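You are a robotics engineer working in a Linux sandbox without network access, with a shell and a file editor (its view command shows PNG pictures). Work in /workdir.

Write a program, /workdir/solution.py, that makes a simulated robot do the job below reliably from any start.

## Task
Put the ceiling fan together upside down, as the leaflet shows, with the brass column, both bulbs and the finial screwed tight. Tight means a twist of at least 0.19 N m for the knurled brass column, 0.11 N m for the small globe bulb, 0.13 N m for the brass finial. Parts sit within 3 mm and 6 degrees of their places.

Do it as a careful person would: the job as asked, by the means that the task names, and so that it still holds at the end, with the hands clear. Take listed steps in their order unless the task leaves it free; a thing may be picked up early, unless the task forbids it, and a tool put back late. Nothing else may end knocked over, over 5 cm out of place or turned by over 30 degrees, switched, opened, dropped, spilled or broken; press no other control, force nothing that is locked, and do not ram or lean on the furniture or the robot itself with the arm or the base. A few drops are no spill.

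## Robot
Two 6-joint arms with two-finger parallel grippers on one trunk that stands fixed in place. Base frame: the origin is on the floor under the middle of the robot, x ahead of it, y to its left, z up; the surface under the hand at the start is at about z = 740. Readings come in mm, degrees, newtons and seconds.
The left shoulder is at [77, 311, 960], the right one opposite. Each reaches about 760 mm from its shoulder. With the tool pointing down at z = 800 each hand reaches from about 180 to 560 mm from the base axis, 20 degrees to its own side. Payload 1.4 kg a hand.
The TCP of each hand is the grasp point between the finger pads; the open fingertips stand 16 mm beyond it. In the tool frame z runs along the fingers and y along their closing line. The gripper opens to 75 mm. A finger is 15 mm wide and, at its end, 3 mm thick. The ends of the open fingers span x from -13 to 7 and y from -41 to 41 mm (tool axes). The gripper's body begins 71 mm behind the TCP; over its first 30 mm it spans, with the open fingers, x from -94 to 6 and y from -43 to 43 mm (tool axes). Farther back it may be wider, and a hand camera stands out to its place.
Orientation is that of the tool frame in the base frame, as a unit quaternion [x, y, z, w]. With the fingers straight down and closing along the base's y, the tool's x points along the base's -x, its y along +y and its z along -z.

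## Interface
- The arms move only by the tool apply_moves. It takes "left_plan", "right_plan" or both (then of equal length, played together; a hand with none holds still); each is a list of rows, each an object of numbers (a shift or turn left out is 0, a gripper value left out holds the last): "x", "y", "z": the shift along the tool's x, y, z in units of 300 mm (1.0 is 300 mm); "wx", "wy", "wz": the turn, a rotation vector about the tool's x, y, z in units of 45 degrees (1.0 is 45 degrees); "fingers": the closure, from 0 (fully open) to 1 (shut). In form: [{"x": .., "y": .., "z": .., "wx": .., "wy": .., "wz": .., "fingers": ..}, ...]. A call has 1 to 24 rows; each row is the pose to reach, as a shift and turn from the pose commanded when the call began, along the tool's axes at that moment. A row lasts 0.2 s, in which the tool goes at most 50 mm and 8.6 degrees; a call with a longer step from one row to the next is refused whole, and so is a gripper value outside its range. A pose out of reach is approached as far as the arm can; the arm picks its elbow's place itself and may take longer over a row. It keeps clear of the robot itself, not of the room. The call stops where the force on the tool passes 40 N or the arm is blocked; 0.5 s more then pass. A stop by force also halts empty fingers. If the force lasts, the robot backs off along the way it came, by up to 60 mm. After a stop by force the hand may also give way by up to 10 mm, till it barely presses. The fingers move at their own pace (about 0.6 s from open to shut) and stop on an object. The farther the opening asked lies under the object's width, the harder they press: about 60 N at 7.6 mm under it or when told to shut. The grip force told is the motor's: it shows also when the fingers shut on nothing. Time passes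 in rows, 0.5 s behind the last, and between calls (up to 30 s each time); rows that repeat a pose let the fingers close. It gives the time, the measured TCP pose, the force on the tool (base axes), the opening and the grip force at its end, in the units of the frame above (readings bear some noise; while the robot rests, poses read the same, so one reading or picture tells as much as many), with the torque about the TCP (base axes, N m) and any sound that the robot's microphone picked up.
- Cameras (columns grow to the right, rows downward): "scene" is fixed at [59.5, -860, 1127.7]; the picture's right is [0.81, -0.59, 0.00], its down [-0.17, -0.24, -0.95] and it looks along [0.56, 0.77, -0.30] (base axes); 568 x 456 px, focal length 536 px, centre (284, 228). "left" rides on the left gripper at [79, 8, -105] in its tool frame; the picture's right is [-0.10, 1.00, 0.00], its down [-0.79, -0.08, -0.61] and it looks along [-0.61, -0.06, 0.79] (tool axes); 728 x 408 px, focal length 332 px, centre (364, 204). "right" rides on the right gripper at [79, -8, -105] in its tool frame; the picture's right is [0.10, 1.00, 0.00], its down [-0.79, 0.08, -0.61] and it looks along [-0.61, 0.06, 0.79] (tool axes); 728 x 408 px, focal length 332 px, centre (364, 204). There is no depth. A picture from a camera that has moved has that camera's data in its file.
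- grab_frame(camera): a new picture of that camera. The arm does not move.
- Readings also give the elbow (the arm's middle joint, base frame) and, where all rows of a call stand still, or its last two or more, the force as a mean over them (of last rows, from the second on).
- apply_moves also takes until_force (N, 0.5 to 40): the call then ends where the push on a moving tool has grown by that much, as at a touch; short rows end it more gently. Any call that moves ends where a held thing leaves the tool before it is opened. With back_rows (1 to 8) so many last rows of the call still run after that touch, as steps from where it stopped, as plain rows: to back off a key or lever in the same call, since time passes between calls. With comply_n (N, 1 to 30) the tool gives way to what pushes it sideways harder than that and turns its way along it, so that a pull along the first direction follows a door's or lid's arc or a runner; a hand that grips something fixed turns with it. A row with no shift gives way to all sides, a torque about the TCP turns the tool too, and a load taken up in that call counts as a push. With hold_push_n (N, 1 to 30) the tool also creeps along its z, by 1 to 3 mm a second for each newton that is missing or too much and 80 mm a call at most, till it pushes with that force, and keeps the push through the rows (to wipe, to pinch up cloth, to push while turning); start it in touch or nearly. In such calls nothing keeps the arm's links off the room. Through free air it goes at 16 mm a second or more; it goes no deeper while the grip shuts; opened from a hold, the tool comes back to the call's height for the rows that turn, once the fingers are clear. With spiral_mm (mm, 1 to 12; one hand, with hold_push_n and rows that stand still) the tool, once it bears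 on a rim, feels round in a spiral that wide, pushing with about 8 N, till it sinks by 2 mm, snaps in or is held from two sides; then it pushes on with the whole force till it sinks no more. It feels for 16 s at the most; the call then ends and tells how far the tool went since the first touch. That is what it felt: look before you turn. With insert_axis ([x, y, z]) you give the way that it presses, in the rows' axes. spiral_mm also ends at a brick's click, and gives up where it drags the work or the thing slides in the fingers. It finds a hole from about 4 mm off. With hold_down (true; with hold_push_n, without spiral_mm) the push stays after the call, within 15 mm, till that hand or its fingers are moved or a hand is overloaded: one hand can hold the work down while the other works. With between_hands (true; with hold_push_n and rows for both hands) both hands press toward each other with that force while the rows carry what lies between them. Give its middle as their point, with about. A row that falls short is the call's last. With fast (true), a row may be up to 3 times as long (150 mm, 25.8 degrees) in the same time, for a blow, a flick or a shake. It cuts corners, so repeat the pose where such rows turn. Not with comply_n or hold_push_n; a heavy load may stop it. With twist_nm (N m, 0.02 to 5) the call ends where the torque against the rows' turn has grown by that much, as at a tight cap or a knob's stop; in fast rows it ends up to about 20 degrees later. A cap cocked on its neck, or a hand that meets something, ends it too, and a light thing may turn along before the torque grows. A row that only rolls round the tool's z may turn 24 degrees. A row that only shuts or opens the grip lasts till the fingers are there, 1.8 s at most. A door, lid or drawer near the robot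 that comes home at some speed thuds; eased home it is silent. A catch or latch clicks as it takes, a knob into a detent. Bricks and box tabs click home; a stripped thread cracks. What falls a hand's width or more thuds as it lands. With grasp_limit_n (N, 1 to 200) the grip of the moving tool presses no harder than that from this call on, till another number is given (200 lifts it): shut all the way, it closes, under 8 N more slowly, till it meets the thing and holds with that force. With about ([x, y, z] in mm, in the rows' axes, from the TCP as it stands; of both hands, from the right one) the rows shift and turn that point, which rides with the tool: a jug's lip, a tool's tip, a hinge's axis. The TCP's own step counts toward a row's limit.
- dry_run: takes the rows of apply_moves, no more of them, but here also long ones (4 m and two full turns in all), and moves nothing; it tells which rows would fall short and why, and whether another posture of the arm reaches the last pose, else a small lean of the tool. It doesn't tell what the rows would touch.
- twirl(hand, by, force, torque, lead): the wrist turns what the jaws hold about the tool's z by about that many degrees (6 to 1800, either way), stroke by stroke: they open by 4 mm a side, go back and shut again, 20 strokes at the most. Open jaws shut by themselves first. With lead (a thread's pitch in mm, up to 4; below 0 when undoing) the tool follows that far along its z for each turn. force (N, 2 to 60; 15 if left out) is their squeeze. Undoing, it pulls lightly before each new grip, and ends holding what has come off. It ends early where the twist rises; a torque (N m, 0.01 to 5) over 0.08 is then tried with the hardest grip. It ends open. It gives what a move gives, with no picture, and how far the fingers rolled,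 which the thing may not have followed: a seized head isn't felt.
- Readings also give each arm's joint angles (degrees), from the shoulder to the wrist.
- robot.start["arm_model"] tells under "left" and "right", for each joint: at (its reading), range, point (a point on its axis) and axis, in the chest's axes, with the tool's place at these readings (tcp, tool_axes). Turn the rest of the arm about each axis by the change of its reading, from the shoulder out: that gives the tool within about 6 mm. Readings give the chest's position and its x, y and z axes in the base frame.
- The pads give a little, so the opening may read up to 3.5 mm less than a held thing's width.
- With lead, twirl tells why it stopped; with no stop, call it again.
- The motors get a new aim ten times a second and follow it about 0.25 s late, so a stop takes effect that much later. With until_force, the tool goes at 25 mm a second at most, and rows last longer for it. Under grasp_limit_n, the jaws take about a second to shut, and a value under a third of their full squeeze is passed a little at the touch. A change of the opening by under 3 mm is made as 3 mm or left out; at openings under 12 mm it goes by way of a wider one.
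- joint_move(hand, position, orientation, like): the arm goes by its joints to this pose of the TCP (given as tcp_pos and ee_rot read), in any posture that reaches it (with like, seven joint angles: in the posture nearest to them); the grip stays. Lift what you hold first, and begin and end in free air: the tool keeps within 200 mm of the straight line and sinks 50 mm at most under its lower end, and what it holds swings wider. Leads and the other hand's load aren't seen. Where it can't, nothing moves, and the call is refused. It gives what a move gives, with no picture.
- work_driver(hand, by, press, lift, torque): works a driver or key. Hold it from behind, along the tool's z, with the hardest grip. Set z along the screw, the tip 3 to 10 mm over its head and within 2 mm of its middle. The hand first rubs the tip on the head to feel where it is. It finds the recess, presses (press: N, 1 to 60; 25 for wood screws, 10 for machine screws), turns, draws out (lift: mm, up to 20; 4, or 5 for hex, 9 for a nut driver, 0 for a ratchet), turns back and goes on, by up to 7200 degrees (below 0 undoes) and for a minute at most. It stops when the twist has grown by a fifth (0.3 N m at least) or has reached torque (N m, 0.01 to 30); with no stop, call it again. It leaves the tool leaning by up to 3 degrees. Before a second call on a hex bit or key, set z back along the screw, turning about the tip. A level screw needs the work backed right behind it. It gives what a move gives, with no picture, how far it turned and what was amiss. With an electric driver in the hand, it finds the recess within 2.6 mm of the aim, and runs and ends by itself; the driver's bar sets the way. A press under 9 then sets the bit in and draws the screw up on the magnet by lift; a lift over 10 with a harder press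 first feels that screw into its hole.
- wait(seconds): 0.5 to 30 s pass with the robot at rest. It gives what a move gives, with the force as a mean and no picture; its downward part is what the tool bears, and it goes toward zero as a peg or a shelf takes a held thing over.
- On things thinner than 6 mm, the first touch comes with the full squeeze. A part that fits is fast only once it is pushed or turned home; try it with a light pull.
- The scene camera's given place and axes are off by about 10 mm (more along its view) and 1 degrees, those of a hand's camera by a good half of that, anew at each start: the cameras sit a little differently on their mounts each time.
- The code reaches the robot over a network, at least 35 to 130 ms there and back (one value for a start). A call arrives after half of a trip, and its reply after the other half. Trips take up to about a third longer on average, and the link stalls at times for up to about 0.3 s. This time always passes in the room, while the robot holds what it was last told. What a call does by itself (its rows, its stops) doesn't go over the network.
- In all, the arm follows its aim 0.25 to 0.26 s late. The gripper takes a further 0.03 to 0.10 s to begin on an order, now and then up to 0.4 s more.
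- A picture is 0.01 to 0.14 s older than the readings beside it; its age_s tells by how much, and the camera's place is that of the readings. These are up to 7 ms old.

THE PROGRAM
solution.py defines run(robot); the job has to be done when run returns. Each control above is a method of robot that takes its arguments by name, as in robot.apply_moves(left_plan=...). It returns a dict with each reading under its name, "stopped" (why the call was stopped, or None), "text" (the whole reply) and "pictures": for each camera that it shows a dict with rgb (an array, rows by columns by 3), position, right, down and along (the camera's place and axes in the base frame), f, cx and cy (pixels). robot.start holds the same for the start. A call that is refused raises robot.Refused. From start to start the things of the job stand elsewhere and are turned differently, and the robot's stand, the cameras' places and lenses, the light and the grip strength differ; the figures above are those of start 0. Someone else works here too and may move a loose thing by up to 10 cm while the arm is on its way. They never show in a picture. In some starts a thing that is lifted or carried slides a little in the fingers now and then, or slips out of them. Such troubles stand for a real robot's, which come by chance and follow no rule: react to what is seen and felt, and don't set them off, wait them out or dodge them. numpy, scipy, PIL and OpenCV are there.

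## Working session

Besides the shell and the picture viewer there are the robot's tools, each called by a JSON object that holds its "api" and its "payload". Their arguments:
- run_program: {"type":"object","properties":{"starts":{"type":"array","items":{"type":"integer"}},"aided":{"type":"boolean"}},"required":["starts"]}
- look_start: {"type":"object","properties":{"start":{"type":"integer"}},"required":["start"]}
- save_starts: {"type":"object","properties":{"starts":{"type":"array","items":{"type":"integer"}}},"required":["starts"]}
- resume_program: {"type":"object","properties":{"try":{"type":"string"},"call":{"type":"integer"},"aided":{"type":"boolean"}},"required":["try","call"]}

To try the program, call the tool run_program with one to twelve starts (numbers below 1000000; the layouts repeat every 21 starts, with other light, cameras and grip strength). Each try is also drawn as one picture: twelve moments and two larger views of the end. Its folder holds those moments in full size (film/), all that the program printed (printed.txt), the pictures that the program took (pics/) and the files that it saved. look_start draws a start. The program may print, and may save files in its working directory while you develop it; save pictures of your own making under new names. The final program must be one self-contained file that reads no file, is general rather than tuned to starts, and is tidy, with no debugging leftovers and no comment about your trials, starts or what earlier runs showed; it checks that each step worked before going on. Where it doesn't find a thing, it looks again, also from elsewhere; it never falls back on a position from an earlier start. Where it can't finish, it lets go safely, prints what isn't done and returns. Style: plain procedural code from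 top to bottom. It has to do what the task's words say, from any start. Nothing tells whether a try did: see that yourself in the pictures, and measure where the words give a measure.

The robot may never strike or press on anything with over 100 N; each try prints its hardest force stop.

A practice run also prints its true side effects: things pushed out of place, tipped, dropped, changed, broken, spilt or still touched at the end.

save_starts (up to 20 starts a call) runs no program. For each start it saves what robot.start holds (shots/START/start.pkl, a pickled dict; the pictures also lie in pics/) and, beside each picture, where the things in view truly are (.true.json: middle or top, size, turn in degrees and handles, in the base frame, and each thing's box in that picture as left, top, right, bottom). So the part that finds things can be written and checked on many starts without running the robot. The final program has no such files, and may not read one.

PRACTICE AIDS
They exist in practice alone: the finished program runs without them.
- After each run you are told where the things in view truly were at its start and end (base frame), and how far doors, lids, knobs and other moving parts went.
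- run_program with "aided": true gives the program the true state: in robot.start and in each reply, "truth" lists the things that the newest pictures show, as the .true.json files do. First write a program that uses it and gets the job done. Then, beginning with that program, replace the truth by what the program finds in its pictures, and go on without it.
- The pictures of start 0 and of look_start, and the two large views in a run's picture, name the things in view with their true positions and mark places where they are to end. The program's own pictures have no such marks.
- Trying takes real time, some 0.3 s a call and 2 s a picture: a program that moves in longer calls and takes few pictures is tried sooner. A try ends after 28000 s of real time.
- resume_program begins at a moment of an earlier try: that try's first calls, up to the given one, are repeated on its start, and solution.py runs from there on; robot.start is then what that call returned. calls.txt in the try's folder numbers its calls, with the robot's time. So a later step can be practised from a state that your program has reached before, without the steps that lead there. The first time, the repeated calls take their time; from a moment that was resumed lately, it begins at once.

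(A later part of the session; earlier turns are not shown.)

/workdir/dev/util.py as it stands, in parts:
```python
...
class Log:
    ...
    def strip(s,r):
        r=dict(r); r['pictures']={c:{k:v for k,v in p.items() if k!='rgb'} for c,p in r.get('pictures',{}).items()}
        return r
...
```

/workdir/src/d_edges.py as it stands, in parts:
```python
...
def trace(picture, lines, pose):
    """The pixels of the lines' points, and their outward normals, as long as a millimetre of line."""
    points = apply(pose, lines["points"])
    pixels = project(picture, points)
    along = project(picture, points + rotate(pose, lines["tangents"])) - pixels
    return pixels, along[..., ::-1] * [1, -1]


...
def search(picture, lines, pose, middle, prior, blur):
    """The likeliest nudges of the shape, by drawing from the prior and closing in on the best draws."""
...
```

```bash
cd /workdir; cat src/g_room.py src/m_screw.py src/c_parts.py
```

```text
# ---------------------------------------------------------------- room to move
# Scenes are lists of (shape, pose) that an arm has to keep clear of.

PEDESTAL = bulk(block(-200, 160, 500, 600, 870))
FELT_BODY = bulk(block(-245, 245, 520, -30, 0))
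TABLE_BODY = bulk(block(-400, 600, 900, -40, TABLE - FELT))
WALL = bulk(block(-600, 600, 100, -9, 95))


def other_hand(hand):
    return HANDS[hand == "left"]


def ground():
    return [(FELT_BODY, pose_of_frame("board")), (TABLE_BODY, pose_of_frame("board"))]


def body_of(name, pose=None):
    return SHAPES[kind_of(name)], pose_of_frame(name) if pose is None else pose


@lru_cache(maxsize=None)
def berth_shape(radius):
    """The room round an elbow and its forearm that the robot does not let the other arm enter."""
    return bulk(moved(lathe([(radius / 2, -radius), (radius, -radius / 2), (radius, 160)]), spin(Y, -14)))


def arm_scene(hand, angles):
    """An arm in a posture, with its load."""
    links = true_links(hand, angles)
    return [(shape, links[link] @ pose) for shape, link, pose in bodies_of(hand)] + [(berth_shape(job.berth), links[2])]


def scene_of(without=(), arm=None):
    """The standing parts, what may lie beyond the board's sides and back, and an arm."""
    scene = [body_of(name) for name in parts() if name not in without and job.frames[name][0] not in HANDS]
    walls = pose_of_frame("board") @ np.array([shift(795 * Y), shift(-795 * Y), shift(420 * X) @ spin(Z, 90)])
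    return scene + [(PEDESTAL, np.eye(4))] + [(WALL, pose) for pose in walls] + (arm_scene(arm, job.angles[arm]) if arm else [])


def skin_of(shape):
    if "skin" not in shape:
        shape["skin"] = skin(shape, 30 if any(shape is link for link in ARM_SHAPES.values()) else 9)
    return shape["skin"]


def gaps(points, scene, reach):
    """For each row of points, its least distance to the scene, up to reach."""
    least = np.full(len(points), float(reach))
    rows, points = np.repeat(np.arange(len(points)), points.shape[1]), points.reshape(-1, 3)
    order = np.argsort(points[:, 2])
    rows, points = rows[order], points[order]
    for shape, pose in scene:
        corners = apply(pose, np.vstack(shape["solids"]))
        low, high = corners.min(0) - reach, corners.max(0) + reach
        below = points[:np.searchsorted(points[:, 2], high[2])]
        near = np.flatnonzero(((below > low) & (below < high)).all(1))
        local = apply(inv(pose), points[near])
        for planes, middle, radius in hulls(shape) if len(near) else []:
            close = np.flatnonzero(length(local - middle) < radius + reach)
            np.minimum.at(least, rows[near[close]], (local[close] @ planes[:, :3].T + planes[:, 3]).max(1))
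    return least


def points_of(bodies, links):
    return np.concatenate([apply(links[:, link] @ pose, skin_of(shape)) for shape, link, pose in bodies], 1)


def clearance(hand, angles, scene, reach=30):
    """The room that the arm and its load have in each of these postures."""
    points = points_of(bodies_of(hand)[1:], true_links(hand, np.reshape(angles, (-1, 6))))
    return gaps(points.astype(np.float32), scene + ground(), reach).reshape(np.shape(angles)[:-1])


def comfort(hand, stages, scene, close, opening):
    """How well the empty hand can pass through stages of poses, from 0 (not at all) to 1.

    The fingertips have to keep well off the scene, but may come near the close bodies and brush the ground.
    """
    angles = angles_for(hand, np.asarray(stages))
    ease = ((leeway(angles).min(0) - 1) / 12).clip(0, 1)
    least = np.ones(len(ease))
    for postures in angles:
        able = np.flatnonzero(ease * least)
        if len(able):
            links = true_links(hand, postures[able])
            points = points_of(bodies_of(hand, opening)[1:5], links).astype(np.float32)
            tips = length(points[0] - links[0, 6, :3, 3]) < opening / 2 + 18
            rooms = [(gaps(points[:, tips], close, 3) - 0.3) / 2, (gaps(points[:, tips], ground(), 3) + 1) / 3,
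                     (gaps(points[:, tips], scene, 8) - 1) / 7, (gaps(points[:, ~tips], scene + close + ground(), 12) - 2) / 10]
            least[able] = np.minimum(least[able], np.clip(rooms, 0, 1).prod(0))
    return ease * least


def leeway(angles):
    """How far a posture is from the joints' limits."""
    return np.minimum(angles - LOWEST, HIGHEST - angles).min(-1)


def between(a, b, step):
    """Postures from a to b, without a, at most step degrees apart."""
    count = int(np.abs(b - a).max() / step) + 1
    return a + (b - a) * np.arange(1, count + 1)[:, None] / count


def straight(a, b, step=4.0):
    """Poses on the straight way from a to b, without a."""
    way, swing = b[:3, 3] - a[:3, 3], turn_of(b @ inv(a))
    count = int(max(length(way), 2 * length(swing)) / step) + 1
    part = np.arange(1, count + 1)[:, None] / count
    return shift(way * part) @ turn(swing * part, a[:3, 3]) @ a


def route(hand, goal):
    """A path of postures to the goal that keeps clear of everything, by a lazily checked road map."""
    scene, ends = scene_of(arm=other_hand(hand)), np.array([job.angles[hand], goal])
    room = clearance(hand, ends, scene)
    tools = true_links(hand, ends)[:, 6]
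    lifted = angles_for(hand, shift(np.outer([25, 50, 90, 150], Z))[:, None] @ tools)
    lifted = np.vstack([*lifted, *(ends - np.outer([6, 15, 30], np.eye(6)[1])[:, None])])
    dice = np.random.default_rng(0)
    around = ends[0] + dice.random((160, 1)) * (ends[1] - ends[0]) + dice.normal(size=(160, 6)) * 18 - [0, 18, 0, 0, 0, 0]
    nodes, checked = ends, {}
    for more, wanted in ((ends[:0], 20), (lifted, 20), (around[:40], 20), (around[40:], 20), (ends[:0], 6)):
        more = more[leeway(more) > -5].clip(LOWEST, HIGHEST)
        nodes = np.vstack([nodes, more[clearance(hand, more, scene) > 15] if len(more) else more])
        costs = 10 + length((nodes[:, None] - nodes) * [1.5, 1.5, 1.2, 0.7, 0.7, 0.5])
        for _ in range(40):
            for a, b in [pair for pair, least in checked.items() if least < wanted]:
                costs[a, b] = costs[b, a] = np.inf
            before = dijkstra(costs, indices=1, return_predecessors=True)[1]
            if before[0] < 0:
                break
            stops = [0]
            while stops[-1] != 1:
                stops.append(before[stops[-1]])
            for pair in zip(stops, stops[1:]):
                if pair not in checked:
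                    path = between(*nodes[list(pair)], 2.5)
                    away = length(true_links(hand, path)[:, None, 6, :3, 3] - tools[:, :3, 3])
                    rooms = clearance(hand, path, scene, reach=20)
                    checked[pair] = np.where(rooms < (room - 2 + 0.15 * away).min(1), rooms, 20).min()
                if checked[pair] < wanted:
                    break
            else:
                return nodes[stops[1:]]
    raise Failed("no free way for the %s arm" % hand)


# ---------------------------------------------------------------- screwing
# The arms can't stand a hand upright over the fan. So a slanting hand rolls the loose part down its thread
# between the fingers, and then grips it and swings round its axis to tighten it.

MARGIN = 0.12       # N m more than tight, as the joints' friction shows in the twist that is read


def swing(hand, name, angle, **options):
    """Swings the hand round a part's axis."""
    if abs(angle) > 3:
        turns = spin(Z, np.linspace(0, angle, int(abs(angle) / 3) + 2)[1:], seat_pose(name)[:3, 3])
        follow(hand, angles_for(hand, turns @ tool_of(hand)), 0.4, free=False, **options)


def bites(hand, name):
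    """Turns an entered part into its thread, and tries with a light pull whether that holds it."""
    swing(hand, name, -SWING, push=-3 * Z)
    follow(hand, [job.angles[hand]], free=False)
    tool, height = tool_of(hand), offset(name)[2]
    slide(hand, shift(10 * Z) @ tool, 0.2, push=Z, free=False)
    look_twice(hand, name)
    if offset(name)[2] > height + 5:
        return False
    slide(hand, tool, 0.3, free=False)
    look_twice(hand, name)
    return True


def roll(hand, name, grasp):
    """Strokes a part with the left finger going out and with the right one coming back, which turns it clockwise."""
    tool = shift(-THREADS[kind_of(name)].below * Z) @ pose_of_frame(name) @ grasp
    out = unit(tool[:3, 2] * [1, 1, 0])
    places = np.r_[0, np.tile([0, 0.25, 0.75, 1, 1, 0.75, 0.25, 0], 5), 0]
    sides = np.r_[0, np.tile(np.repeat([-1, 1], 4), 5), 0]
    drive(hand, angles_for(hand, shift(np.outer(places, out) * STROKE) @ tool),
          push=3.5 * np.outer(sides, np.cross(Z, out)), free=False)


def roll_down(hand, name, grasp):
    """Rolls a part down till it is home or sinks no more."""
    advance, heights = THREADS[kind_of(name)].advance, [np.inf, offset(name)[2]]
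    set_fingers(hand, GRIPS[kind_of(name)].width + 4)
    for _ in range(16):
        roll(hand, name, grasp)
        carrier, pose = job.frames[name]
        job.frames[name] = (carrier, shift(-np.clip(heights[-1], 0, advance) * Z) @ pose)
        loosen(name, [0, 0, 0.7 * advance, 0, 0, 0])
        make_sure(hand, name)
        heights.append(offset(name)[2])
        if not 0.3 < heights[-1] < heights[-3] - 0.5 * advance:
            return


def twist_of(hand, axis):
    """The twist with which the hand is turning clockwise about an upright axis through this point."""
    lever = (tool_of(hand)[:3, 3] - axis) / 1000
    return job.reply[hand + "_torque"][2] + np.cross(lever, job.reply[hand + "_contact_force"])[2]


def tighten(hand, name, wanted, before):
    """Grips a part hard and swings it round, step by step, till it bears the wanted twist. Returns the twist reached.

    The readings are noisy, so the two highest count.
    """
    own = THREADS[kind_of(name)]
    close_on(hand, name, own.squeeze)
    tool, axis, angle, twists, reached = tool_of(hand), seat_pose(name)[:3, 3], 0.0, [0.0], 0.0
    while angle < SWING and reached < wanted:
        step = np.clip(30 * (wanted - max(twists[-1], before)), 3, own.step)
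        angles = np.linspace(angle, min(angle + step, SWING), 3)[1:]
        drive(hand, angles_for(hand, spin(Z, -angles, axis) @ tool), twist=-np.clip(twists[-1], 0, wanted), free=False)
        twists.append(twist_of(hand, axis))
        angle, reached = angles[-1], max(np.sort(twists)[-2:].mean(), max(twists) - 0.08)
    set_fingers(hand, GRIPS[kind_of(name)].width + 12)
    return reached


def screw_tight(name):
    """Screws a part down till it bears more than the tight twist. Much more than that would turn the whole fan."""
    hand, rolling, gripping = best_turning_grasp(name)
    approach(hand, name, rolling)
    tight, margin, twist = THREADS[kind_of(name)].tight, MARGIN, 0.0
    for _ in range(20):
        if twist < 0.11:
            roll_down(hand, name, rolling)
        slide(hand, pose_of_frame(name) @ gripping, 0.3)
        twist = tighten(hand, name, tight + margin, twist)
        loosen("motor", [0.5, 0.5, 0, 0, 0, 1])
        slide(hand, pose_of_frame(name) @ rolling, 0.3)
        make_sure(hand, name)
        if twist >= tight + margin:
            leave(hand)
            make_sure(hand, name)
            if offset(name)[2] > 4:
                raise Failed("the %s binds before it is home" % name)
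            print("The %s is tight, at about %.2f N m." % (name, twist))
            return
        if twist > tight + 0.05:
            margin = max(margin - 0.02, 0.06)
    raise Failed("the %s does not get tight" % name)


# ---------------------------------------------------------------- the parts and the hands
# A round part has its origin at the middle of its lower end, as it sits in the fan.

TABLE, FELT = 740.0, 749.0
SOCKET_AT, SOCKET_TOP, COLLAR_TOP, SPINDLE_TOP, STUD_TOP = 52.0, 85.5, 100.6, 160.0, 172.0
LAMP_AT, LAMP_TOP = 47.1, 24.9
DOWEL = np.array([-190.0, 45, 0])


def motor_shape():
    socket = join(block(-13.7, 13.7, 12.7, 61.9, SOCKET_TOP, tone=-1), outline(rectangle(-9.2, 9.2, 7.8, SOCKET_TOP)))
    return join(bulk(lathe([(66.5, 0), (86.2, 20), (86.2, 43), (70.1, 61.9)])),
                circle(86.2, 29, (1, 0), step=6), circle(86.2, 36.7, (1, 0), step=6),
                circle(70.1, 61.9, step=5), cylinder(20, 61.9, COLLAR_TOP),
                *[moved(socket, spin(Z, angle) @ shift(SOCKET_AT * X)) for angle in (45, 135, 225, 315)],
                block(-5.87, 5.87, 5.87, COLLAR_TOP, 157.6, tone=-1),
                lathe([(4.4, SPINDLE_TOP), (4.4, STUD_TOP)], sharp=(1,)))


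def paddle_shape():
    """Its origin is where the peg leaves the bar, which runs along x."""
    root = 10.7 * toward(np.array([180, 210, 240, 270])) + [63.3, -23.7, 0]
    tip = 34.6 * toward(np.array([270, 292, 315, 338, 360])) + [222.5, -10, 0]
    half = np.vstack([root, tip])
    rim = np.vstack([half, half[::-1] * [1, -1, 1]])
    blade = moved(prism(rim - 3.8 * Z, rim, step=5, sides=False), shift(-0.85 * Z) @ spin(X, 11.6))
    bar = prism(rectangle(-9.6, 126.6, 8.6, 0), rectangle(-9.2, 126.2, 8.2, 12.3))
    return join(bar, block(-8, 8, 6.5, -20, 0), blade)


def pan_shape():
    lamp = join(cylinder(10.2, 3, LAMP_TOP, tone=-1), circle(7.4, LAMP_TOP))
    return join(bulk(cylinder(83.3, 0, 3)), circle(83.3, 11.2, (1, 0), (0, 1), step=5), circle(83.3, 0, (1, 0), step=5),
                block(-16, 16, 16, 3, 25.9), outline(rectangle(-6.1, 6.1, 6.1, 25.9)),
                moved(lamp, shift(LAMP_AT * Y)), moved(lamp, shift(-LAMP_AT * Y)))


def bulb_shape():
    globe = 16 * toward(np.arange(-30, 91, 10))[:, :2] + [0, 38.6]
    body = join(lathe([(5.3, 1), (5.3, 11)], sharp=(0,)), bulk(lathe([(5.3, 11), (6.9, 18.3)])),
                lathe([(6.9, 18.3), globe[0]]), bulk(lathe(globe)))
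    return dict(body, balls=[(38.6 * Z, 16)])


def board_shape():
    """The felt board, with the stands and blocks on it; its origin is at the middle of its top."""
    stand = block(-13.9, 13.9, 12.5, 0, 24.4)
    rest = join(block(-14.8, 14.8, 14.8, 0, 15.8), circle(6.6, 15.8))
    return join(block(-245, 245, 520, -9, 0, step=12, solid=False),
                *[moved(stand, shift(-200.3, y, 0)) for y in (-450, -325, 325, 450)],
                moved(rest, shift(-40, -170, 0)), moved(rest, shift(0, -235, 0)),
                moved(bulk(cylinder(4, 0, 8)), shift(DOWEL)))


SHAPES = dict(
    board=board_shape(), motor=motor_shape(), paddle=paddle_shape(), pan=pan_shape(), bulb=bulb_shape(),
    cover=join(lathe([(67.9, 0), (67.9, 2.8), (28.4, 10.8)], step=4), circle(67.9, 2.8, step=5),
               cylinder(27, 10.8, 33.8), circle(9.5, 33.8)),
    column=join(lathe([(12.05, 0), (12.05, 54.3), (10.5, 56)], sharp=(0, 2)), lathe([(2.74, 56), (2.74, 99.5), (1.5, 100.9)])),
    shade=join(lathe([(77.8, 0), (77.9, 25), (77.3, 45), (70.8, 63), (57.2, 78), (31.1, 87), (18.8, 89.9)],
                     sharp=(0,), step=5), cylinder(18.85, 89.9, 104.1), circle(3.15, 104.1)),
    washer=join(cylinder(17, 0, 8.8, tone=-1), circle(4.1, 8.8)),
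    finial=join(lathe([(12, 0), (12, 14), (8.5, 19.7), (3.9, 22.3)], sharp=(0,), step=2), circle(4.15, 0, (0, -1)),
                lathe([(3.9, 22.6), (4.6, 25.9), (0.5, 29.6)], step=2)))
MIDDLES = dict(board=0 * Z, motor=85 * Z, paddle=80 * X, pan=15 * Z, bulb=36 * Z, cover=20 * Z, column=35 * Z,
               shade=85 * Z, washer=4.4 * Z, finial=9 * Z)
WEIGHTS = dict(paddle=0.9, cover=1.4, pan=1.6, column=0.9, bulb=0.2, shade=1.4, washer=0.1, finial=0.4)


def kind_of(name):
    return name.split()[0]


def mirror(hand):
    return np.array([1, 1 if hand == "left" else -1, 1])


def nominal_mount(hand):
    """The pose of the hand's camera in the tool's frame."""
    side = mirror(hand)[1]
    mount = shift(79, 8 * side, -105)
    axes = np.c_[[-0.1 * side, 1, 0], [-0.79, -0.08 * side, -0.61], [-0.61, -0.06 * side, 0.79]]
    mount[:3, :3] = Rotation.from_matrix(axes).as_matrix()
    return mount


def finger_outline(hand, opening):
    """The lines of the open fingers as the hand's own camera sees them, each with the finger on one side."""
    runs = [(1, [(4.8, 2, 15.9), (4.8, 6.9, -11.1), (5, 21.8, -47.1), (3.4, 23.8, -51), (2.7, 24.2, -65)]),
            (1, [(-46.1, 1, -28.1), (-8.4, -1, 13.7), (5, -0.4, 16.9)]),
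            (1, [(5.7, -31.6, -63.3), (5.5, -9.5, -63.2)]),
            (-1, [(-62, -25.8, -61.4), (5.4, -25.5, -61.4), (5.6, -25.4, -53.5), (5.3, -8, -11.2), (5, -3.5, 15.4),
                  (4.3, -1.2, 17.5), (-8.2, -0.6, 14.8), (-56, -3.3, -39.2)]),
            (0, [(-1.7, -17.9, -69.8), (-1.7, 1.9, -69.8)])]
    edges = []
    for side, corners in runs:
        corners = (np.array(corners) + Y * side * opening / 2) * mirror(hand)
        for a, b in zip(corners, corners[1:]):
            sight = unit(nominal_mount(hand)[:3, 3] - a)
            out = unit(np.cross(sight, b - a)) * mirror(hand)[1]
            edges.append(edge_points(a, b, unit(out + sight), unit(out - sight), 2.5, -1))
    return dict(edges=np.vstack(edges), rounds=[], solids=[])


@lru_cache(maxsize=None)
def gripper_shape(opening):
    """The fingers and the gripper's body, in the tool's frame."""
    sections = np.array([[(x, y, z) for x in (back, 5.5) for y in (0, thick)] for z, back, thick in
                         [(16, -9, 2.5), (-11, -31, 7), (-35, -53, 17), (-50, -80, 24), (-62, -94, 25.5)]])
    pieces = [np.vstack(pair) + Y * opening / 2 for pair in (sections[:2], sections[1:4], sections[3:])]
    body = block(-94, 6, 45, -101, -62)
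    return dict(bulk(body), solids=pieces + [piece * [1, -1, 1] for piece in pieces] + body["solids"])


def wrist_shape(hand):
    """The gripper's motor and the camera on its rod, in the tool's frame."""
    return bulk(join(moved(cylinder(32, -200, -101), shift(-44 * X)), block(-15, 85, 10, -140, -115),
                     moved(block(-12, 12, 12, -24, -1.5), nominal_mount(hand))))


WRISTS = {hand: wrist_shape(hand) for hand in ("left", "right")}
ARM_SHAPES = {1: bulk(block(-35, 35, 45, 0, 300)), 3: bulk(block(-80, 35, 38, -30, 105)),
              2: bulk(prism(rectangle(-95, 35, 45, -35), rectangle(-95, -25, 42, 280)))}
```

```bash
cd /workdir; cat dev/sub.py; echo ----; cat dev/head.py; echo ----; cat dev/hooks.py; echo ----; cat solution.py; echo ---; cat dev/both.sh; cat dev/a9.py; cat dev/a11.py
```

```text
def sub(f,a,b,n=1):
    f='/workdir/src/'+f if '/' not in f else f
    s=open(f).read(); assert a in s,(f,a); open(f,'w').write(s.replace(a,b,n))
def cut(f,start,end,new):
    """replace from start up to (not including) end; end None = file end"""
    f='/workdir/src/'+f if '/' not in f else f
    s=open(f).read(); a=s.index(start); b=len(s) if end is None else s.index(end,a+1); open(f,'w').write(s[:a]+new+s[b:])
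def func(f,name,new):
    """replace a top-level function"""
    import re
    f='/workdir/src/'+f if '/' not in f else f
    s=open(f).read(); a=s.index('\ndef '+name+'(')+1; m=re.compile(r'\n\n\n(?=\S)').search(s,a); b=m.start()+1 if m else len(s)
    new=new.strip('\n')
    open(f,'w').write(s[:a]+new+'\n'+s[b:] if new else (s[:a]+s[b+2:] if m else s[:a].rstrip('\n')+'\n'))
----
import os,sys,shutil
os.environ['OMP_NUM_THREADS']=os.environ['OPENBLAS_NUM_THREADS']='1'
sys.path.insert(0,'/workdir/dev')
exec(open('/workdir/dev/lib.py').read())
cv2.setNumThreads(1)
----
"""Development hooks: logging of looks and moves. exec'd into the program's globals."""
import copy,traceback
DEV=SimpleNamespace(f=None,n=0,open=None,seen=[],depth=0,truth=[],t0=time.time())
def flush_look():
    if DEV.open:
        cam,before,meta=DEV.open;DEV.open=None
        say('#%d'%DEV.n,cam[0].upper(),'; '.join(s for _,s in DEV.seen))
        after=dict(frames=dict(job.frames),errors=dict(job.errors))
        with open('looks.pkl','ab') as f: pickle.dump((DEV.n,cam,[n for n,_ in DEV.seen],before,after,meta,DEV.truth),f)
def say(*a):
    flush_look()
    if DEV.f is None: DEV.f=open('trace.txt','w')
    print('%6.1f'%job.reply['t']+' '*DEV.depth,*a,file=DEV.f,flush=True)
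def state(h):
    r=job.reply;return 'F%s M%s o%.1f g%.0f'%(fmt(r.get(h+'_mean force',r[h+'_contact_force'])),fmt(r[h+'_torque'],2),r[h+'_opening'],r[h+'_grasp_force'])
def fmt(v,d=1): return '['+' '.join('%g'%(round(float(x),d)+0.0) for x in np.ravel(v))+']'
def snapshot(): return {k:copy.deepcopy(v) for k,v in vars(job).items() if k not in('robot','reply')}|{'reply':{k:v for k,v in job.reply.items() if k not in('pictures','truth')}}
_sight=sight
def sight(picture,camera,name,*a,**k):
    before=pose_of_frame(name);eye=pose_of_frame(camera+' camera');out=_sight(picture,camera,name,*a,**k)
    m=middle_of(name);d=apply(inv(pose_of_frame(camera+' camera'))@pose_of_frame(name),m)-apply(inv(eye)@before,m)
    if out.amount>8: DEV.seen.append((name,'%s %d/%.2f%s'%(name.replace('paddle ','P').replace('bulb ','B'),out.amount,out.share,fmt(d) if length(d)>.75 else '')))
    return out
def picture_from(hand):
    flush_look();r=job.robot.grab_frame(camera=hand);p=r['pictures'][hand];DEV.n+=1;DEV.seen=[];DEV.truth=r.get('truth',[])
    os.makedirs('j',exist_ok=True);cv2.imwrite('j/%d.jpg'%DEV.n,p['rgb'][...,::-1],[cv2.IMWRITE_JPEG_QUALITY,96,cv2.IMWRITE_JPEG_SAMPLING_FACTOR,cv2.IMWRITE_JPEG_SAMPLING_FACTOR_444])
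    before=snapshot();before['cov']=before['cov'].astype(np.float32);DEV.open=(hand,before,{k:p[k] for k in('f','cx','cy')})
    return prepare(p)
def true_of(*kinds): return ' '.join('%s%s y%g t%g'%(KIND[t['name']],fmt(t['centre']),t['yaw'],t['tilt']) for t in DEV.truth if KIND.get(t['name']) in kinds)
_take_readings=take_readings
class TimeUp(Exception): pass
DEV.budget=1e9
def take_readings(reply):
    if time.time()-DEV.t0>DEV.budget: raise TimeUp()
    flush_look();_take_readings(reply)
    for line in reply['text'].split('\n'):
        if re.search('sound|heard|microphone|click|crack|thud',line): say('SOUND',line)
    if reply.get('stopped'): say('STOPPED',reply['stopped'])
import re
def brief(a):
    if isinstance(a,np.ndarray): return fmt(six_of(a),0) if a.shape==(4,4) else fmt(a,1) if a.size<7 else '..'
    return '%.3g'%a if isinstance(a,float) else getattr(a,'__name__',str(a))
def traced(fname,enter=True,after=None):
    f=globals()[fname]
    def g(*a,**k):
        label=fname+' '+' '.join(brief(x) for x in a)
        if enter: say('>',label)
        DEV.depth+=enter
        try: r=f(*a,**k)
        except Failed as e:
            if not hasattr(e,'said'): say('FAILED in',fname,':',e);e.said=True
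            raise
        finally: DEV.depth-=enter
        if after: say('=',fname,after(r,*a))
        return r
    g.__name__=fname;globals()[fname]=g
def at_seat(r,h,n,*a): return fmt(offset(n))+' '+state(h) if n in job.frames else ''
def held(h): return riders(h)[0] if riders(h) else None
for _n in ('put_in','screw_tight','clear_hands','shove','take','lay_down','enter','survey'): traced(_n)
for _n in ('line_up','sink','rub','lower'): traced(_n,False,at_seat)
traced('swing',False,lambda r,h,n,ang,*a:'%g yaw %.1f '%(ang,heading(tool_of(h)[:3,1])-90)+at_seat(r,h,n))
traced('let_go',False,lambda r,h,n,*a:at_seat(r,h,n)+' '+true_of('motor',kind_of(n)))
traced('look_twice',False,at_seat)
traced('settle',False,lambda r,h,g,*a:fmt(job.angles[h]-g,2)+(fmt(offset(held(h))) if held(h) in job.seats else ''))
traced('close_on',False,lambda r,h,n,*a:state(h)+' '+fmt(six_of(r))+' '+true_of(kind_of(n),'motor'))
traced('forget',False,lambda r,n:n)
traced('best_fitting_grasp',False,lambda r,n:'%.2f %s %s'%(r[0],r[1],brief(pose_of_frame(n)@r[2]) if r[1] else ''))
traced('plan_move',False,lambda r,n:'%s %s -> %s'%(n,r[0],brief(r[2]) if r[0] else ''))
traced('best_seat_pose',False,None)
traced('best_turning_grasp',False,lambda r,n:'%s back %.0f pitch %.0f %s'%(r[0],turn_of(r[2]@inv(r[1]))[2],angle_between(r[1][:3,2],-Z),fmt(joint_angles(r[0],pose_of_frame(n)@r[1]),0)))
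traced('roll',False,lambda r,h,n,*a:at_seat(r,h,n))
traced('bites',False,lambda r,h,n:str(r)+' '+at_seat(r,h,n))
traced('make_sure',False,lambda r,h,n:fmt(offset(n))+' '+true_of(kind_of(n)))
traced('twist_of',False,lambda r,h,a:'%.3f yaw %.1f '%(r,heading(tool_of(h)[:3,1])-90)+state(h))
traced('tighten',False,lambda r,h,n,w,b:'%.3f of %.2f'%(r,w))
traced('miss_of_motor',False,lambda r,g:fmt(r[0])+' %.1f '%r[1]+true_of('motor'))
def checkpoint(label):
    with open('state_%s.pkl'%label.replace(' ',''),'wb') as f: pickle.dump((job.robot.n,snapshot()),f)
    say('CHECKPOINT',label,'call',job.robot.n,'cpu %.0f real %.0f'%(time.process_time(),time.time()-DEV.t0))
def resume(robot,run,label):
    n,s=pickle.load(open('/workdir/runs/%s/state_%s.pkl'%(run,label),'rb'))
    for k,v in s.items(): setattr(job,k,v)
    job.robot=Log(robot);job.robot.n=n
_persist=persist
def persist(step,*a):
    if step.__name__ in('fit_part','shove','fit_paddle'): checkpoint(step.__name__[:3]+'_'+(a[0] if isinstance(a[0],str) else str(len(job.done))))
    return _persist(step,*a)
_run=run
def run(robot,body=None):
    try: (body or _run)(Log(robot))
    except TimeUp: say('TIME UP')
    except Exception as e: say('CRASH',traceback.format_exc());print('CRASH',repr(e))
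    say('END',job.done,'cpu %.0f real %.0f'%(time.process_time(),time.time()-DEV.t0))
----
exec(open('/workdir/dev/head.py').read())
exec(compile(open('/workdir/dev/hooks.py').read(),'hooks','exec'))
DEV.budget=225*60
---
cd /workdir/dev
(timeout 570 python fake.py "list($1)[::2]" $2 > /tmp/f0.txt 2>&1) & timeout 570 python fake.py "list($1)[1::2]" $2 > /tmp/f1.txt 2>&1; wait; cat /tmp/f0.txt /tmp/f1.txt | sed 's/Not done.*//' | cut -c1-${3:-420}
from show import *
L=looks('018_start94')
for n in [16,19,22,25]:
    e=L[n];p=restore(e,False);name='bulb 1'
    for k in ['motor','board']: sight(p,e.cam,k)
    pose=job.frames[name][1];middle,spread=apply(pose,middle_of(name)),resting_place(name,pose)[2]
    print(n)
    for t in np.arange(0,360,30):
        T=spin(Z,t,middle)@pose;attach(name,'board',T,spread);s=fit(p,e.cam,name)
        h0=heading(pose_of_frame(name)[:3,2]);correct(s.gain@s.six)
        print('  %4.0f -> %4.0f amount %3.0f share %.2f ev %.1f'%(h0,heading(pose_of_frame(name)[:3,2]),s.amount,s.share,s.evidence),end='\n' if t%90==60 else '')
from show import *
for run in ('018_start84','018_start88','018_start101','018_start98','017_start65','017_start63','017_start67'):
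    L=looks(run)
    for n,e in L.items():
        if e.cam!='right' or e.before['reply']['t']>700: continue
        restore(e,True);t=tool_of('right')
        if length((t[:3,3]-SHOULDERS['right'])[:2])>640 and t[2,3]<800 and not riders('right'):
            b=min([b for b in('bulb 1','bulb 2') if b in job.frames],key=lambda b:length(pose_of_frame(b)[:3,3]-t[:3,3]))
            print(run[-3:],n,job.angles['right'].round(),'ball in tool',apply(inv(t)@pose_of_frame(b),38.6*Z).round(1),'cam z %.0f'%pose_of_frame('right camera')[2,3],'F',np.round(e.before['reply']['right_contact_force']),'o',e.before['reply']['right_opening'])
```

```bash
cd /workdir/dev; cat a10.py; timeout 500 python a10.py 2>&1 | tail -30; cat show.py | head -60
```

```text
exec(open('/workdir/dev/y1.py').read().split("if __name__")[0])
for k in range(21):
    setup(k,k);o=[]
    for n in ('bulb 1','bulb 2','finial'):
        T=pose_of_frame(n);c=apply(T,middle_of(n))-SHOULDERS['right'];d=length(c[:2])
        if d>560: o.append('%s %s d%.0f rel %.0f'%(n,apply(T,middle_of(n))[:2].round(),d,wrap(heading(T[:3,2])-heading(c))))
    print(k,o)
0 ['bulb 2 [714. -55.] d698 rel 105']
1 ['bulb 2 [ 661. -182.] d612 rel -87']
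2 ['bulb 2 [728. -45.] d714 rel -121']
3 ['bulb 2 [ 635. -214.] d581 rel -157']
4 ['bulb 2 [ 782. -278.] d722 rel -128']
5 ['bulb 2 [ 651. -271.] d592 rel -12']
6 []
7 ['bulb 2 [ 659. -268.] d600 rel 157']
8 ['bulb 2 [ 661. -137.] d623 rel 55']
9 ['bulb 2 [ 684. -246.] d626 rel -66']
10 ['bulb 2 [ 663. -270.] d604 rel -92']
11 ['bulb 2 [ 632. -174.] d585 rel 87']
12 []
13 []
14 ['bulb 2 [719. -35.] d710 rel 99']
15 ['bulb 2 [ 684. -199.] d632 rel -49']
16 ['bulb 2 [ 676. -213.] d623 rel -13']
17 ['bulb 2 [671. -62.] d656 rel -82']
18 ['bulb 2 [ 691. -200.] d638 rel -49']
19 []
20 []
"""show.py run look-numbers [scale] [cols] [crop]; a negative number draws no lines"""
from lib import *
import copy
def looks(run):
    f=open('/workdir/runs/%s/looks.pkl'%run,'rb');o={}
    while True:
        try: e=pickle.load(f)
        except Exception: return o
        o[e[0]]=SimpleNamespace(n=e[0],cam=e[1],names=e[2],before=e[3],after=e[4],meta=e[5],truth=e[6],run=run)
def restore(e,after=False):
    for k,v in e.before.items(): setattr(job,k,copy.deepcopy(v))
    job.cov=job.cov.astype(float);job.berth=getattr(job,"berth",78)
    if after: job.frames=dict(e.after['frames']);job.errors=dict(e.after['errors'])
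    if len(job.errors['left'])==21:
        for h in HANDS:
            job.errors[h]=np.r_[job.errors[h],0,0];k=job.slots[h].stop;job.cov=np.insert(np.insert(job.cov,[k,k],0,0),[k,k],0,1)
            job.slots={n:slice(s.start+2*(s.start>=k),s.stop+2*(s.stop>=k)) for n,s in job.slots.items()}
    rgb=cv2.imread('/workdir/runs/%s/j/%d.jpg'%(e.run,e.n))[...,::-1];p=prepare(dict(e.meta,rgb=rgb));p['raw']=rgb;return p
if __name__=='__main__':
    L=looks(sys.argv[1]);ims=[];a=sys.argv[3:];s=float(a[0]) if a else .7;crop=eval(a[2]) if len(a)>2 else None
    for n in eval('['+sys.argv[2]+']'):
        e=L[abs(n)];p=restore(e,True);ims.append(draw(p,e.cam,[x for x in e.names if x in job.frames] if n>0 else [],s=s,crop=crop,label='%d %s'%(n,e.cam)))
    mont(ims,int(a[1]) if len(a)>1 else 2,1,rot=False)
```

```bash
cd /workdir; cat runs/018_start88/printed.txt | cut -c1-150; echo; cat runs/018_start98/printed.txt | cut -c1-150
```

```text
Trying again at 92 s, as the bulb 2 lies otherwise than it seemed.
Trying again at 264 s, as the right arm was stopped: stopped in row 12 (right hand): the arm was blocked; the commanded pose is now the measured one.
Trying again at 306 s, as the right arm was stopped: stopped in row 7 (right hand): the held thing left the tool; the commanded pose is now the measur
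Trying again at 332 s, as the left arm was stopped: stopped in row 7 (left hand): the arm was blocked; the commanded pose is now the measured one.
Trying again at 582 s, as the paddle 4 lies otherwise than it seemed.
Trying again at 604 s, as the fingers did not get the paddle 4.
Trying again at 627 s, as the fingers did not get the paddle 4.
Trying again at 646 s, as the fingers did not get the paddle 4.
Trying again at 668 s, as the paddle 4 sits badly in the hand.
Trying again at 876 s, as the left arm was stopped: stopped in row 8 (left hand): the held thing left the tool; the commanded pose is now the measured
The column is tight, at about 0.29 N m.
The bulb 1 is tight, at about 0.34 N m.
The bulb 2 is tight, at about 0.61 N m.
Trying again at 1543 s, as the left arm was stopped: stopped in row 6 (left hand): the held thing left the tool; the commanded pose is now the measure
The finial is tight, at about 0.25 N m.

Trying again at 242 s, as the bulb 1 lies otherwise than it seemed.
Trying again at 258 s, as the bulb 1 lies otherwise than it seemed.
Trying again at 272 s, as the bulb 1 lies otherwise than it seemed.
Trying again at 300 s, as the fingers did not get the bulb 1.
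Trying again at 316 s, as the bulb 1 lies otherwise than it seemed.
Trying again at 377 s, as the right arm was stopped: stopped in row 13 (right hand): the arm was blocked; the commanded pose is now the measured one.
Trying again at 662 s, as the fingers did not get the paddle 4.
Trying again at 752 s, as the left arm was stopped: stopped in row 7 (left hand): the arm was blocked; the commanded pose is now the measured one.
The column is tight, at about 0.32 N m.
Trying again at 1106 s, as the bulb 1 is out of reach.
Trying again at 1112 s, as the bulb 1 is out of reach.
Trying again at 1115 s, as the bulb 1 is out of reach.
Trying again at 1115 s, as the bulb 1 is out of reach.
Stopped, as the bulb 1 is out of reach. Not done: bulb 1, bulb 2, shade, washer, finial.
```

```bash
cd /workdir; cat dev/t2.sh; bash dev/t2.sh 018_start98 228 345 "B[12]" 190 | head -70
```

```text
# t2.sh run from to keep-regex : trace with only some parts' fits
awk -v a=$2 -v b=$3 '$1+0>=a && $1+0<=b' /workdir/runs/$1/trace.txt | python3 -c "
import sys,re
k=sys.argv[1]
for l in sys.stdin:
    m=re.match(r'( *[\d.]+ +#\d+ [LR]) (.*)',l)
    if m:
        s=[x for x in m[2].split('; ') if re.match(k,x)]
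        if s: print(re.sub(' +',' ',m[1]),'; '.join(s))
    else: print(re.sub(' +',' ',l.rstrip())[:${5:-150}])
" "$4"
 242.1 #56 R B1 54/0.55[0.8 0.2 -1.8]
 242.1 FAILED in take : the bulb 1 lies otherwise than it seemed
 242.1 > clear_hands
 245.4 #57 L B1 13/0.28
 250.9 #58 R B1 15/0.39; B2 31/0.63
 250.9 = plan_move bulb 1 right -> [422 -444 754 -28 70 37]
 250.9 > take right bulb 1 [-9 9 39 61 56 -12]
 257.8 #59 R B1 44/0.61[-2.1 -0.9 -1.6]
 257.8 FAILED in take : the bulb 1 lies otherwise than it seemed
 257.8 > clear_hands
 257.8 #60 L B1 13/0.29
 264.4 #61 R B1 14/0.39; B2 30/0.64
 264.4 = plan_move bulb 1 right -> [438 -454 754 -47 63 62]
 264.4 > take right bulb 1 [-8 7 45 121 33 23]
 271.7 #62 R B1 55/0.54[1.7 0 -0.9]
 271.7 FAILED in take : the bulb 1 lies otherwise than it seemed
 271.7 > clear_hands
 271.7 #63 L B1 13/0.29
 278.3 #64 R B1 15/0.32; B2 30/0.64
 278.3 = plan_move bulb 1 right -> [422 -444 754 -28 70 37]
 278.3 > take right bulb 1 [-9 9 39 61 56 -12]
 285.0 #65 R B1 43/0.62[-1.4 -0.7 -0.8]
 288.4 #66 R B1 56/0.43[-0.8 -0.7 -0.9]
 291.9 #67 R B1 49/0.09
 294.4 #68 R B1 58/0.18
 297.2 #69 R B1 58/0.20
 299.6 FAILED in close_on : the fingers did not get the bulb 1
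 299.6 > clear_hands
 303.1 #70 L B1 13/0.02
 308.2 #71 R B1 18/0.00; B1 13/0.00; B2 30/0.65
 308.2 = plan_move bulb 1 right -> [436 -322 754 63 54 -83]
 308.2 > take right bulb 1 [-7 -4 48 -150 19 -27]
 315.7 #72 R B1 58/0.44[-0.5 -0.1 -1.4]
 315.7 FAILED in take : the bulb 1 lies otherwise than it seemed
 315.7 > clear_hands
 319.1 #73 L B1 17/0.30
 324.1 #74 R B2 31/0.62
 324.1 = plan_move bulb 1 None ->
 324.1 CHECKPOINT fit_paddle 1 call 181 cpu 66 real 1420
 324.1 > shove [478 0 749 0 0 55]
 324.1 = miss_of_motor [-3.3 3.9] 94.8 motor[489 0 835] y-129 t0
 331.5 #75 L B1 27/0.29; B2 34/0.47
 337.5 = close_on F[-0.2 0.4 -0.4] M[-0.12 0.02 -0.09] o11.8 g57 [81.1 -0.1 93.5 -0.3 -136.2 0] motor[489 0 835] y-129 t0
 337.5 = miss_of_motor [-2.2 3.8] 82.7 motor[489 0 835] y-129 t0
```

```bash
cd /workdir/dev; timeout 500 python a11.py 2>&1 | tail -40; cat y1.py | head -40
```

```text
t84 23 [ 15.  76.  44.   8. -33. -50.] ball in tool [10.1  4.2 24. ] cam z 786 F [0. 0. 0.] o 46.1
t84 24 [ 15.  80.  37.  11. -34. -51.] ball in tool [ 3.9  2.2 13. ] cam z 774 F [2. 0. 1.] o 46.1
t84 25 [ 16.  80.  38.   9. -34. -51.] ball in tool [ 2.6 -0.7 10.8] cam z 771 F [-2.  0. -0.] o 46.1
t88 10 [ -2.  78.  40.   4. -22. -38.] ball in tool [15.5  6.2 26. ] cam z 785 F [ 1. -0. -0.] o 46.1
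t88 11 [ -2.  83.  33.   6. -23. -39.] ball in tool [ 4.5  0.8 12.5] cam z 767 F [ 2. -0. -1.] o 46.1
t88 99 [45. 68. 52. 12. 19. 18.] ball in tool [ 162.2 -289.5 -152.5] cam z 792 F [-2. -1.  0.] o 72.0
t88 100 [45. 72. 48. 11. 18. 18.] ball in tool [ 157.5 -290.8 -169.6] cam z 782 F [-1. -0. -1.] o 72.0
t88 101 [44. 72. 49. 11. 17. 16.] ball in tool [ 162.  -284.  -173.8] cam z 778 F [-1. -1.  1.] o 72.0
t88 102 [44. 72. 49. 10. 17. 16.] ball in tool [ 160.  -283.4 -174.6] cam z 776 F [0. 0. 0.] o 72.0
101 17 [21. 73. 40. 28.  1.  6.] ball in tool [ 5.7  1.6 22.1] cam z 815 F [-1.  0.  0.] o 46.1
101 18 [21. 77. 37. 28.  1.  6.] ball in tool [-3.5  1.2  3.9] cam z 795 F [-3. -1. -0.] o 46.1
t98 66 [ 15.  80.  35.  14. -40. -52.] ball in tool [ 8.4 -0.7 24.9] cam z 779 F [ 3.  0. -1.] o 46.2
t98 67 [ 14.  89.  21.  20. -43. -55.] ball in tool [-8.6 -9.  11. ] cam z 754 F [-6. -3.  3.] o 46.5
t98 68 [ 14.  87.  24.  18. -43. -55.] ball in tool [-1.2 -2.9 13.5] cam z 762 F [-9. -4.  5.] o 46.5
t98 69 [ 14.  88.  23.  18. -43. -54.] ball in tool [-0.7 -1.3 13.2] cam z 763 F [-2. -2.  3.] o 46.5
t98 109 [45. 70. 47. 17. 21. 24.] ball in tool [ -99.9 -254.4  152.5] cam z 802 F [ 0. -0. -0.] o 72.0
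t98 110 [45. 73. 44. 16. 19. 22.] ball in tool [-101.5 -258.   134.2] cam z 788 F [-3. -2. -0.] o 72.0
t98 111 [45. 74. 42. 18. 20. 24.] ball in tool [-106.1 -255.7  138.7] cam z 788 F [1. 0. 1.] o 72.0
t63 17 [ 19.  72.  52.   0. -17. -30.] ball in tool [ 9.4  2.  25.4] cam z 782 F [ 3.  1. -1.] o 46.0
t63 18 [ 19.  75.  47.   1. -17. -30.] ball in tool [ 3.2  1.4 14.4] cam z 771 F [ 0.  1. -1.] o 46.0
t63 19 [ 19.  76.  47.   1. -18. -30.] ball in tool [ 3.3  0.4 14.7] cam z 770 F [-2. -0.  1.] o 46.0
t63 20 [ 19.  77.  44.   1. -18. -30.] ball in tool [ 6.6  3.8 10.4] cam z 770 F [ 2.  0. -1.] o 46.0
t67 94 [45. 68. 53. 10. 19. 18.] ball in tool [ -25.7 -461.9   80. ] cam z 801 F [-0. -1. -1.] o 71.8
t67 95 [45. 72. 49. 10. 19. 18.] ball in tool [ -34.8 -463.6   62.4] cam z 784 F [-1. -1. -0.] o 71.8
"""kinematic dry run of the plan on a layout"""
from lib import *
def setup(k,seed):
    s=pickle.load(open(f'/workdir/shots/{k}/start.pkl','rb'));begin_tracking(s);T=shot_truth(k);dice=np.random.default_rng(seed)
    job.errors['left'][:6]=dice.normal(size=6)*ARM_SPREAD[:6];job.errors['right'][:6]=dice.normal(size=6)*ARM_SPREAD[:6]
    P=sorted(T['fan paddle'],key=lambda t:t['centre'][1]);p=truth_pose(P[1]);B=shift(*p[:2,3],FELT)@spin(Z,P[1]['yaw'])@shift(200.3,325,0)
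    attach('board','world',B,[1]*6);put=lambda n,T:attach(n,'board',inv(B)@T,[1]*6)
    for i,t in enumerate(P): put('paddle %d'%(i+1),truth_pose(t) if t['tilt']<5 else truth_pose(dict(t,tilt=4))@spin(X,-11))
    L={0:[-188.2,591.8,14.7,-10.4,5.6,-34.2],4:[-174,564.5,14.9,-21.4,3.9,-6.5],20:[-204,569.4,14.3,-11.4,4.9,-26.3]}
    if k in L: attach('paddle 4','board',nudge(np.array(L[k])),[1]*6)
    for n,v in T.items():
        kd=KIND.get(n)
        for i,t in enumerate(v):
            if kd in('motor','cover','pan','shade','column','washer'): put(kd,truth_pose(dict(t,tilt=0)))
            if kd in('bulb','finial'): put(kd+(' %d'%(i+1) if kd=='bulb' else ''),shift(*t['centre'][:2],FELT)@spin(Z,{719:126,729:-100,787:-126,723:121}.get(int(t['centre'][0]),dice.uniform(0,360)))@shift(11 if kd=='bulb' else -5,0,0)@RESTS[kd][0][0])
    job.done=[];job.seats={};job.berth=78;job.shunned=[]
    for h in HANDS: job.angles[h]=angles_for(h,tool_pose([300,SHOULDERS[h][1]*1.1,1020],0,15))
    return put
def pitch_of(T): return angle_between(T[:3,2],-Z)*(1 if T[2,0]<0 else -1)
if __name__=='__main__':
  for k in eval(sys.argv[1]):
    put=setup(k,k+int(sys.argv[2]));t0=time.time();choose_site();o=['%d site %s'%(k,six_of(job.site)[[0,1,5]].round().astype(int))]
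    def stage(n,why):
        level(n);G,m=moving_grasps(n);s,h,g,p=best_move(n,HANDS,G,[m*grasp_comfort(h,n,pose_of_frame(n),G) for h in HANDS])
        if h is None: o.append('%s:no'%n);return
        if why!='way' and later_comfort(n,p)<.12: o.append('%s:later'%n);return
        o.append('%s:%s %s%.2f p%d->%s%s %.2f'%(n,why,h[0],s,pitch_of(pose_of_frame(n)@g),p[:2,3].round().astype(int),'^' if p[2,2]>.99 else '',later_comfort(n,p)));put(n,p)
    def tidy(way_only):
        for n in ORDER[4:]:
            level(n)
            if gap_of(n,pose_of_frame(n),swept_by_fan(),10)<6: stage(n,'way')
            elif not way_only and later_comfort(n,pose_of_frame(n))<.12: stage(n,'%.2f'%later_comfort(n,pose_of_frame(n)))
    def shove(goal):
        for i in range(4):
            d=six_of(inv(goal)@pose_of_frame('motor'))
            if length(d[:2])<6 and abs(d[5])<4: return
            h,g,T=best_shove(goal)
            if h is None: o.append('SHOVE FAILS');put('motor',goal);return
            put('motor',T)
    def fit_(n,carrier,pose):
```

```bash
cd /workdir; cat > dev/a12.py <<'E'
import glob,re,collections
S=collections.defaultdict(list)
for f in sorted(glob.glob('/workdir/runs/01[78]_*/trace.txt')):
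    L=open(f).read().split('\n');part=None
    for i,l in enumerate(L):
        m=re.search(r'> take (\w+) ([a-z]+)( \d)?',l)
        if m: part=m[2];tag=(m[2]+(m[3] or '')).replace('paddle ','P').replace('bulb ','B');seen=[]
        if part:
            m=re.search(r'(?:[LR] |; )'+tag+r' (\d+)/([\d.]+)',l)
            if m and '#' in l: seen.append((int(m[1]),float(m[2])))
            if '= close_on' in l or 'FAILED' in l:
                S[part].append((seen[-1] if seen else None,len(seen),'ok' if 'FAILED' not in l else l.split(':')[1].strip()[:28],f.split('/')[3][-3:],l.split()[0]));part=None
for p,v in S.items():
    ok=sorted(x[0][1] for x in v if x[2]=='ok')
    print(p,len(ok),'lowest ok shares',ok[:6],'n looks',collections.Counter(x[1] for x in v if x[2]=='ok'))
    print('   ',[(x[0],x[3],x[4]) for x in v if 'fingers' in x[2]])
E
python dev/a12.py
```

```text
column 33 lowest ok shares [0.54, 0.55, 0.58, 0.58, 0.59, 0.59] n looks Counter({3: 28, 4: 5})
    []
bulb 55 lowest ok shares [0.36, 0.39, 0.41, 0.42, 0.42, 0.42] n looks Counter({3: 36, 5: 12, 4: 6, 2: 1})
    [((51, 0.38), 't66', '89.3'), ((51, 0.47), 't66', '125.8'), ((58, 0.2), 't98', '299.6')]
finial 39 lowest ok shares [0.3, 0.39, 0.43, 0.44, 0.49, 0.5] n looks Counter({3: 29, 5: 8, 4: 2})
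    []
paddle 63 lowest ok shares [0.42, 0.45, 0.46, 0.49, 0.49, 0.5] n looks Counter({3: 44, 4: 11, 5: 8})
    [((167, 0.49), 't88', '604.5'), ((167, 0.49), 't88', '626.8'), ((164, 0.48), 't88', '646.5'), ((81, 0.56), 't89', '652.5'), ((83, 0.6), 't89', '673.5'), ((83, 0.62), 't89', '693.8'), ((84, 0.61), 't89', '714.1'), ((84, 0.61), 't89', '734.7'), ((89, 0.62), 't98', '661.6')]
washer 24 lowest ok shares [0.65, 0.66, 0.69, 0.71, 0.72, 0.72] n looks Counter({3: 17, 4: 4, 5: 3})
    []
cover 28 lowest ok shares [0.57, 0.57, 0.6, 0.62, 0.63, 0.64] n looks Counter({3: 14, 5: 9, 4: 5})
    []
pan 20 lowest ok shares [0.63, 0.63, 0.66, 0.67, 0.67, 0.68] n looks Counter({3: 14, 5: 3, 4: 3})
    []
shade 12 lowest ok shares [0.55, 0.57, 0.66, 0.66, 0.67, 0.68] n looks Counter({3: 8, 5: 3, 4: 1})
    []
```

```bash
cd /workdir; bash dev/t2.sh 018_start88 565 720 "P4" 170 | grep -v "^[0-9. ]*#[0-9]* L" | head -70
```

```text
 569.1 = miss_of_motor [-4.8 1.5] 3.0 motor[510 -6 835] y-26 t0
 573.3 #138 R P4 111/0.59
 573.3 = miss_of_motor [-5.7 3.3] 3.2 motor[510 -6 835] y-26 t0
 573.3 > put_in paddle 4
 573.3 = best_fitting_grasp 0.03 left [482 508 774 -6 -173 34]
 573.3 > take left paddle 4 [23 0 14 0 180 0]
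 582.2 FAILED in take : the paddle 4 lies otherwise than it seemed
 582.2 > clear_hands
 587.9 > shove [502 0 749 0 0 67]
 587.9 = miss_of_motor [-5.8 3.3] 3.2 motor[510 -6 835] y-26 t0
 587.9 > put_in paddle 4
 587.9 = best_fitting_grasp 0.21 left [433 520 777 -11 -169 31]
 587.9 > take left paddle 4 [23 0 14 0 -176 0]
 604.5 FAILED in close_on : the fingers did not get the paddle 4
 604.5 > clear_hands
 611.4 > shove [502 0 749 0 0 67]
 611.4 = miss_of_motor [-5.8 3.4] 3.2 motor[510 -6 835] y-26 t0
 611.4 > put_in paddle 4
 611.4 = best_fitting_grasp 0.20 left [434 520 773 -11 -169 33]
 611.4 > take left paddle 4 [23 0 14 0 -176 0]
 626.8 FAILED in close_on : the fingers did not get the paddle 4
 626.8 > clear_hands
 633.6 > shove [502 0 749 0 0 67]
 633.6 = miss_of_motor [-5.8 3.4] 3.2 motor[510 -6 835] y-26 t0
 633.6 > put_in paddle 4
 633.6 = best_fitting_grasp 0.20 left [435 521 773 -12 -169 33]
 633.6 > take left paddle 4 [23 0 14 0 -176 0]
 646.5 FAILED in close_on : the fingers did not get the paddle 4
 646.5 > clear_hands
 653.4 > shove [502 0 749 0 0 67]
 653.4 = miss_of_motor [-5.8 3.4] 3.2 motor[510 -6 835] y-26 t0
 653.4 > put_in paddle 4
 653.4 = best_fitting_grasp 0.20 left [435 521 773 -12 -170 33]
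 653.4 > take left paddle 4 [23 0 14 0 -176 0]
 666.3 = close_on F[-0.7 0 -0.1] M[0.02 0.07 -0.01] o17.5 g54 [21.9 -0.1 14.7 0.5 176 -0.3] motor[510 -6 835] y-26 t0 paddle[533 499 753] y-7 t22 paddle[454 159 828] y109
 668.5 FAILED in put_in : the paddle 4 sits badly in the hand
 668.5 > clear_hands
 671.0 > lay_down left paddle 4 [593 210 766 -12 -7 99]
 693.1 #168 R P4 32/0.43
 693.1 > shove [502 0 749 0 0 71]
 693.1 = miss_of_motor [-5.7 3.3] 7.2 motor[510 -6 835] y-26 t0
 705.2 = close_on F[-0.4 0.6 -0.5] M[-0.22 -0.21 -0.12] o12.0 g54 [81.4 -0.1 92.5 -101.5 -101.7 40.7] motor[510 -6 835] y-26 t0
 705.2 = miss_of_motor [-5.6 2.9] 7.1 motor[510 -6 835] y-26 t0
 709.2 = miss_of_motor [-3.5 -1.1] 0.7 motor[508 -1 835] y-20 t0
 713.2 = miss_of_motor [-3.9 -1.3] 0.7 motor[508 -1 835] y-20 t0
 713.2 > put_in paddle 4
 713.2 = best_fitting_grasp 0.38 left [585 232 784 -135 115 -31]
 713.2 > take left paddle 4 [24 0 14 0 -168 0]
```

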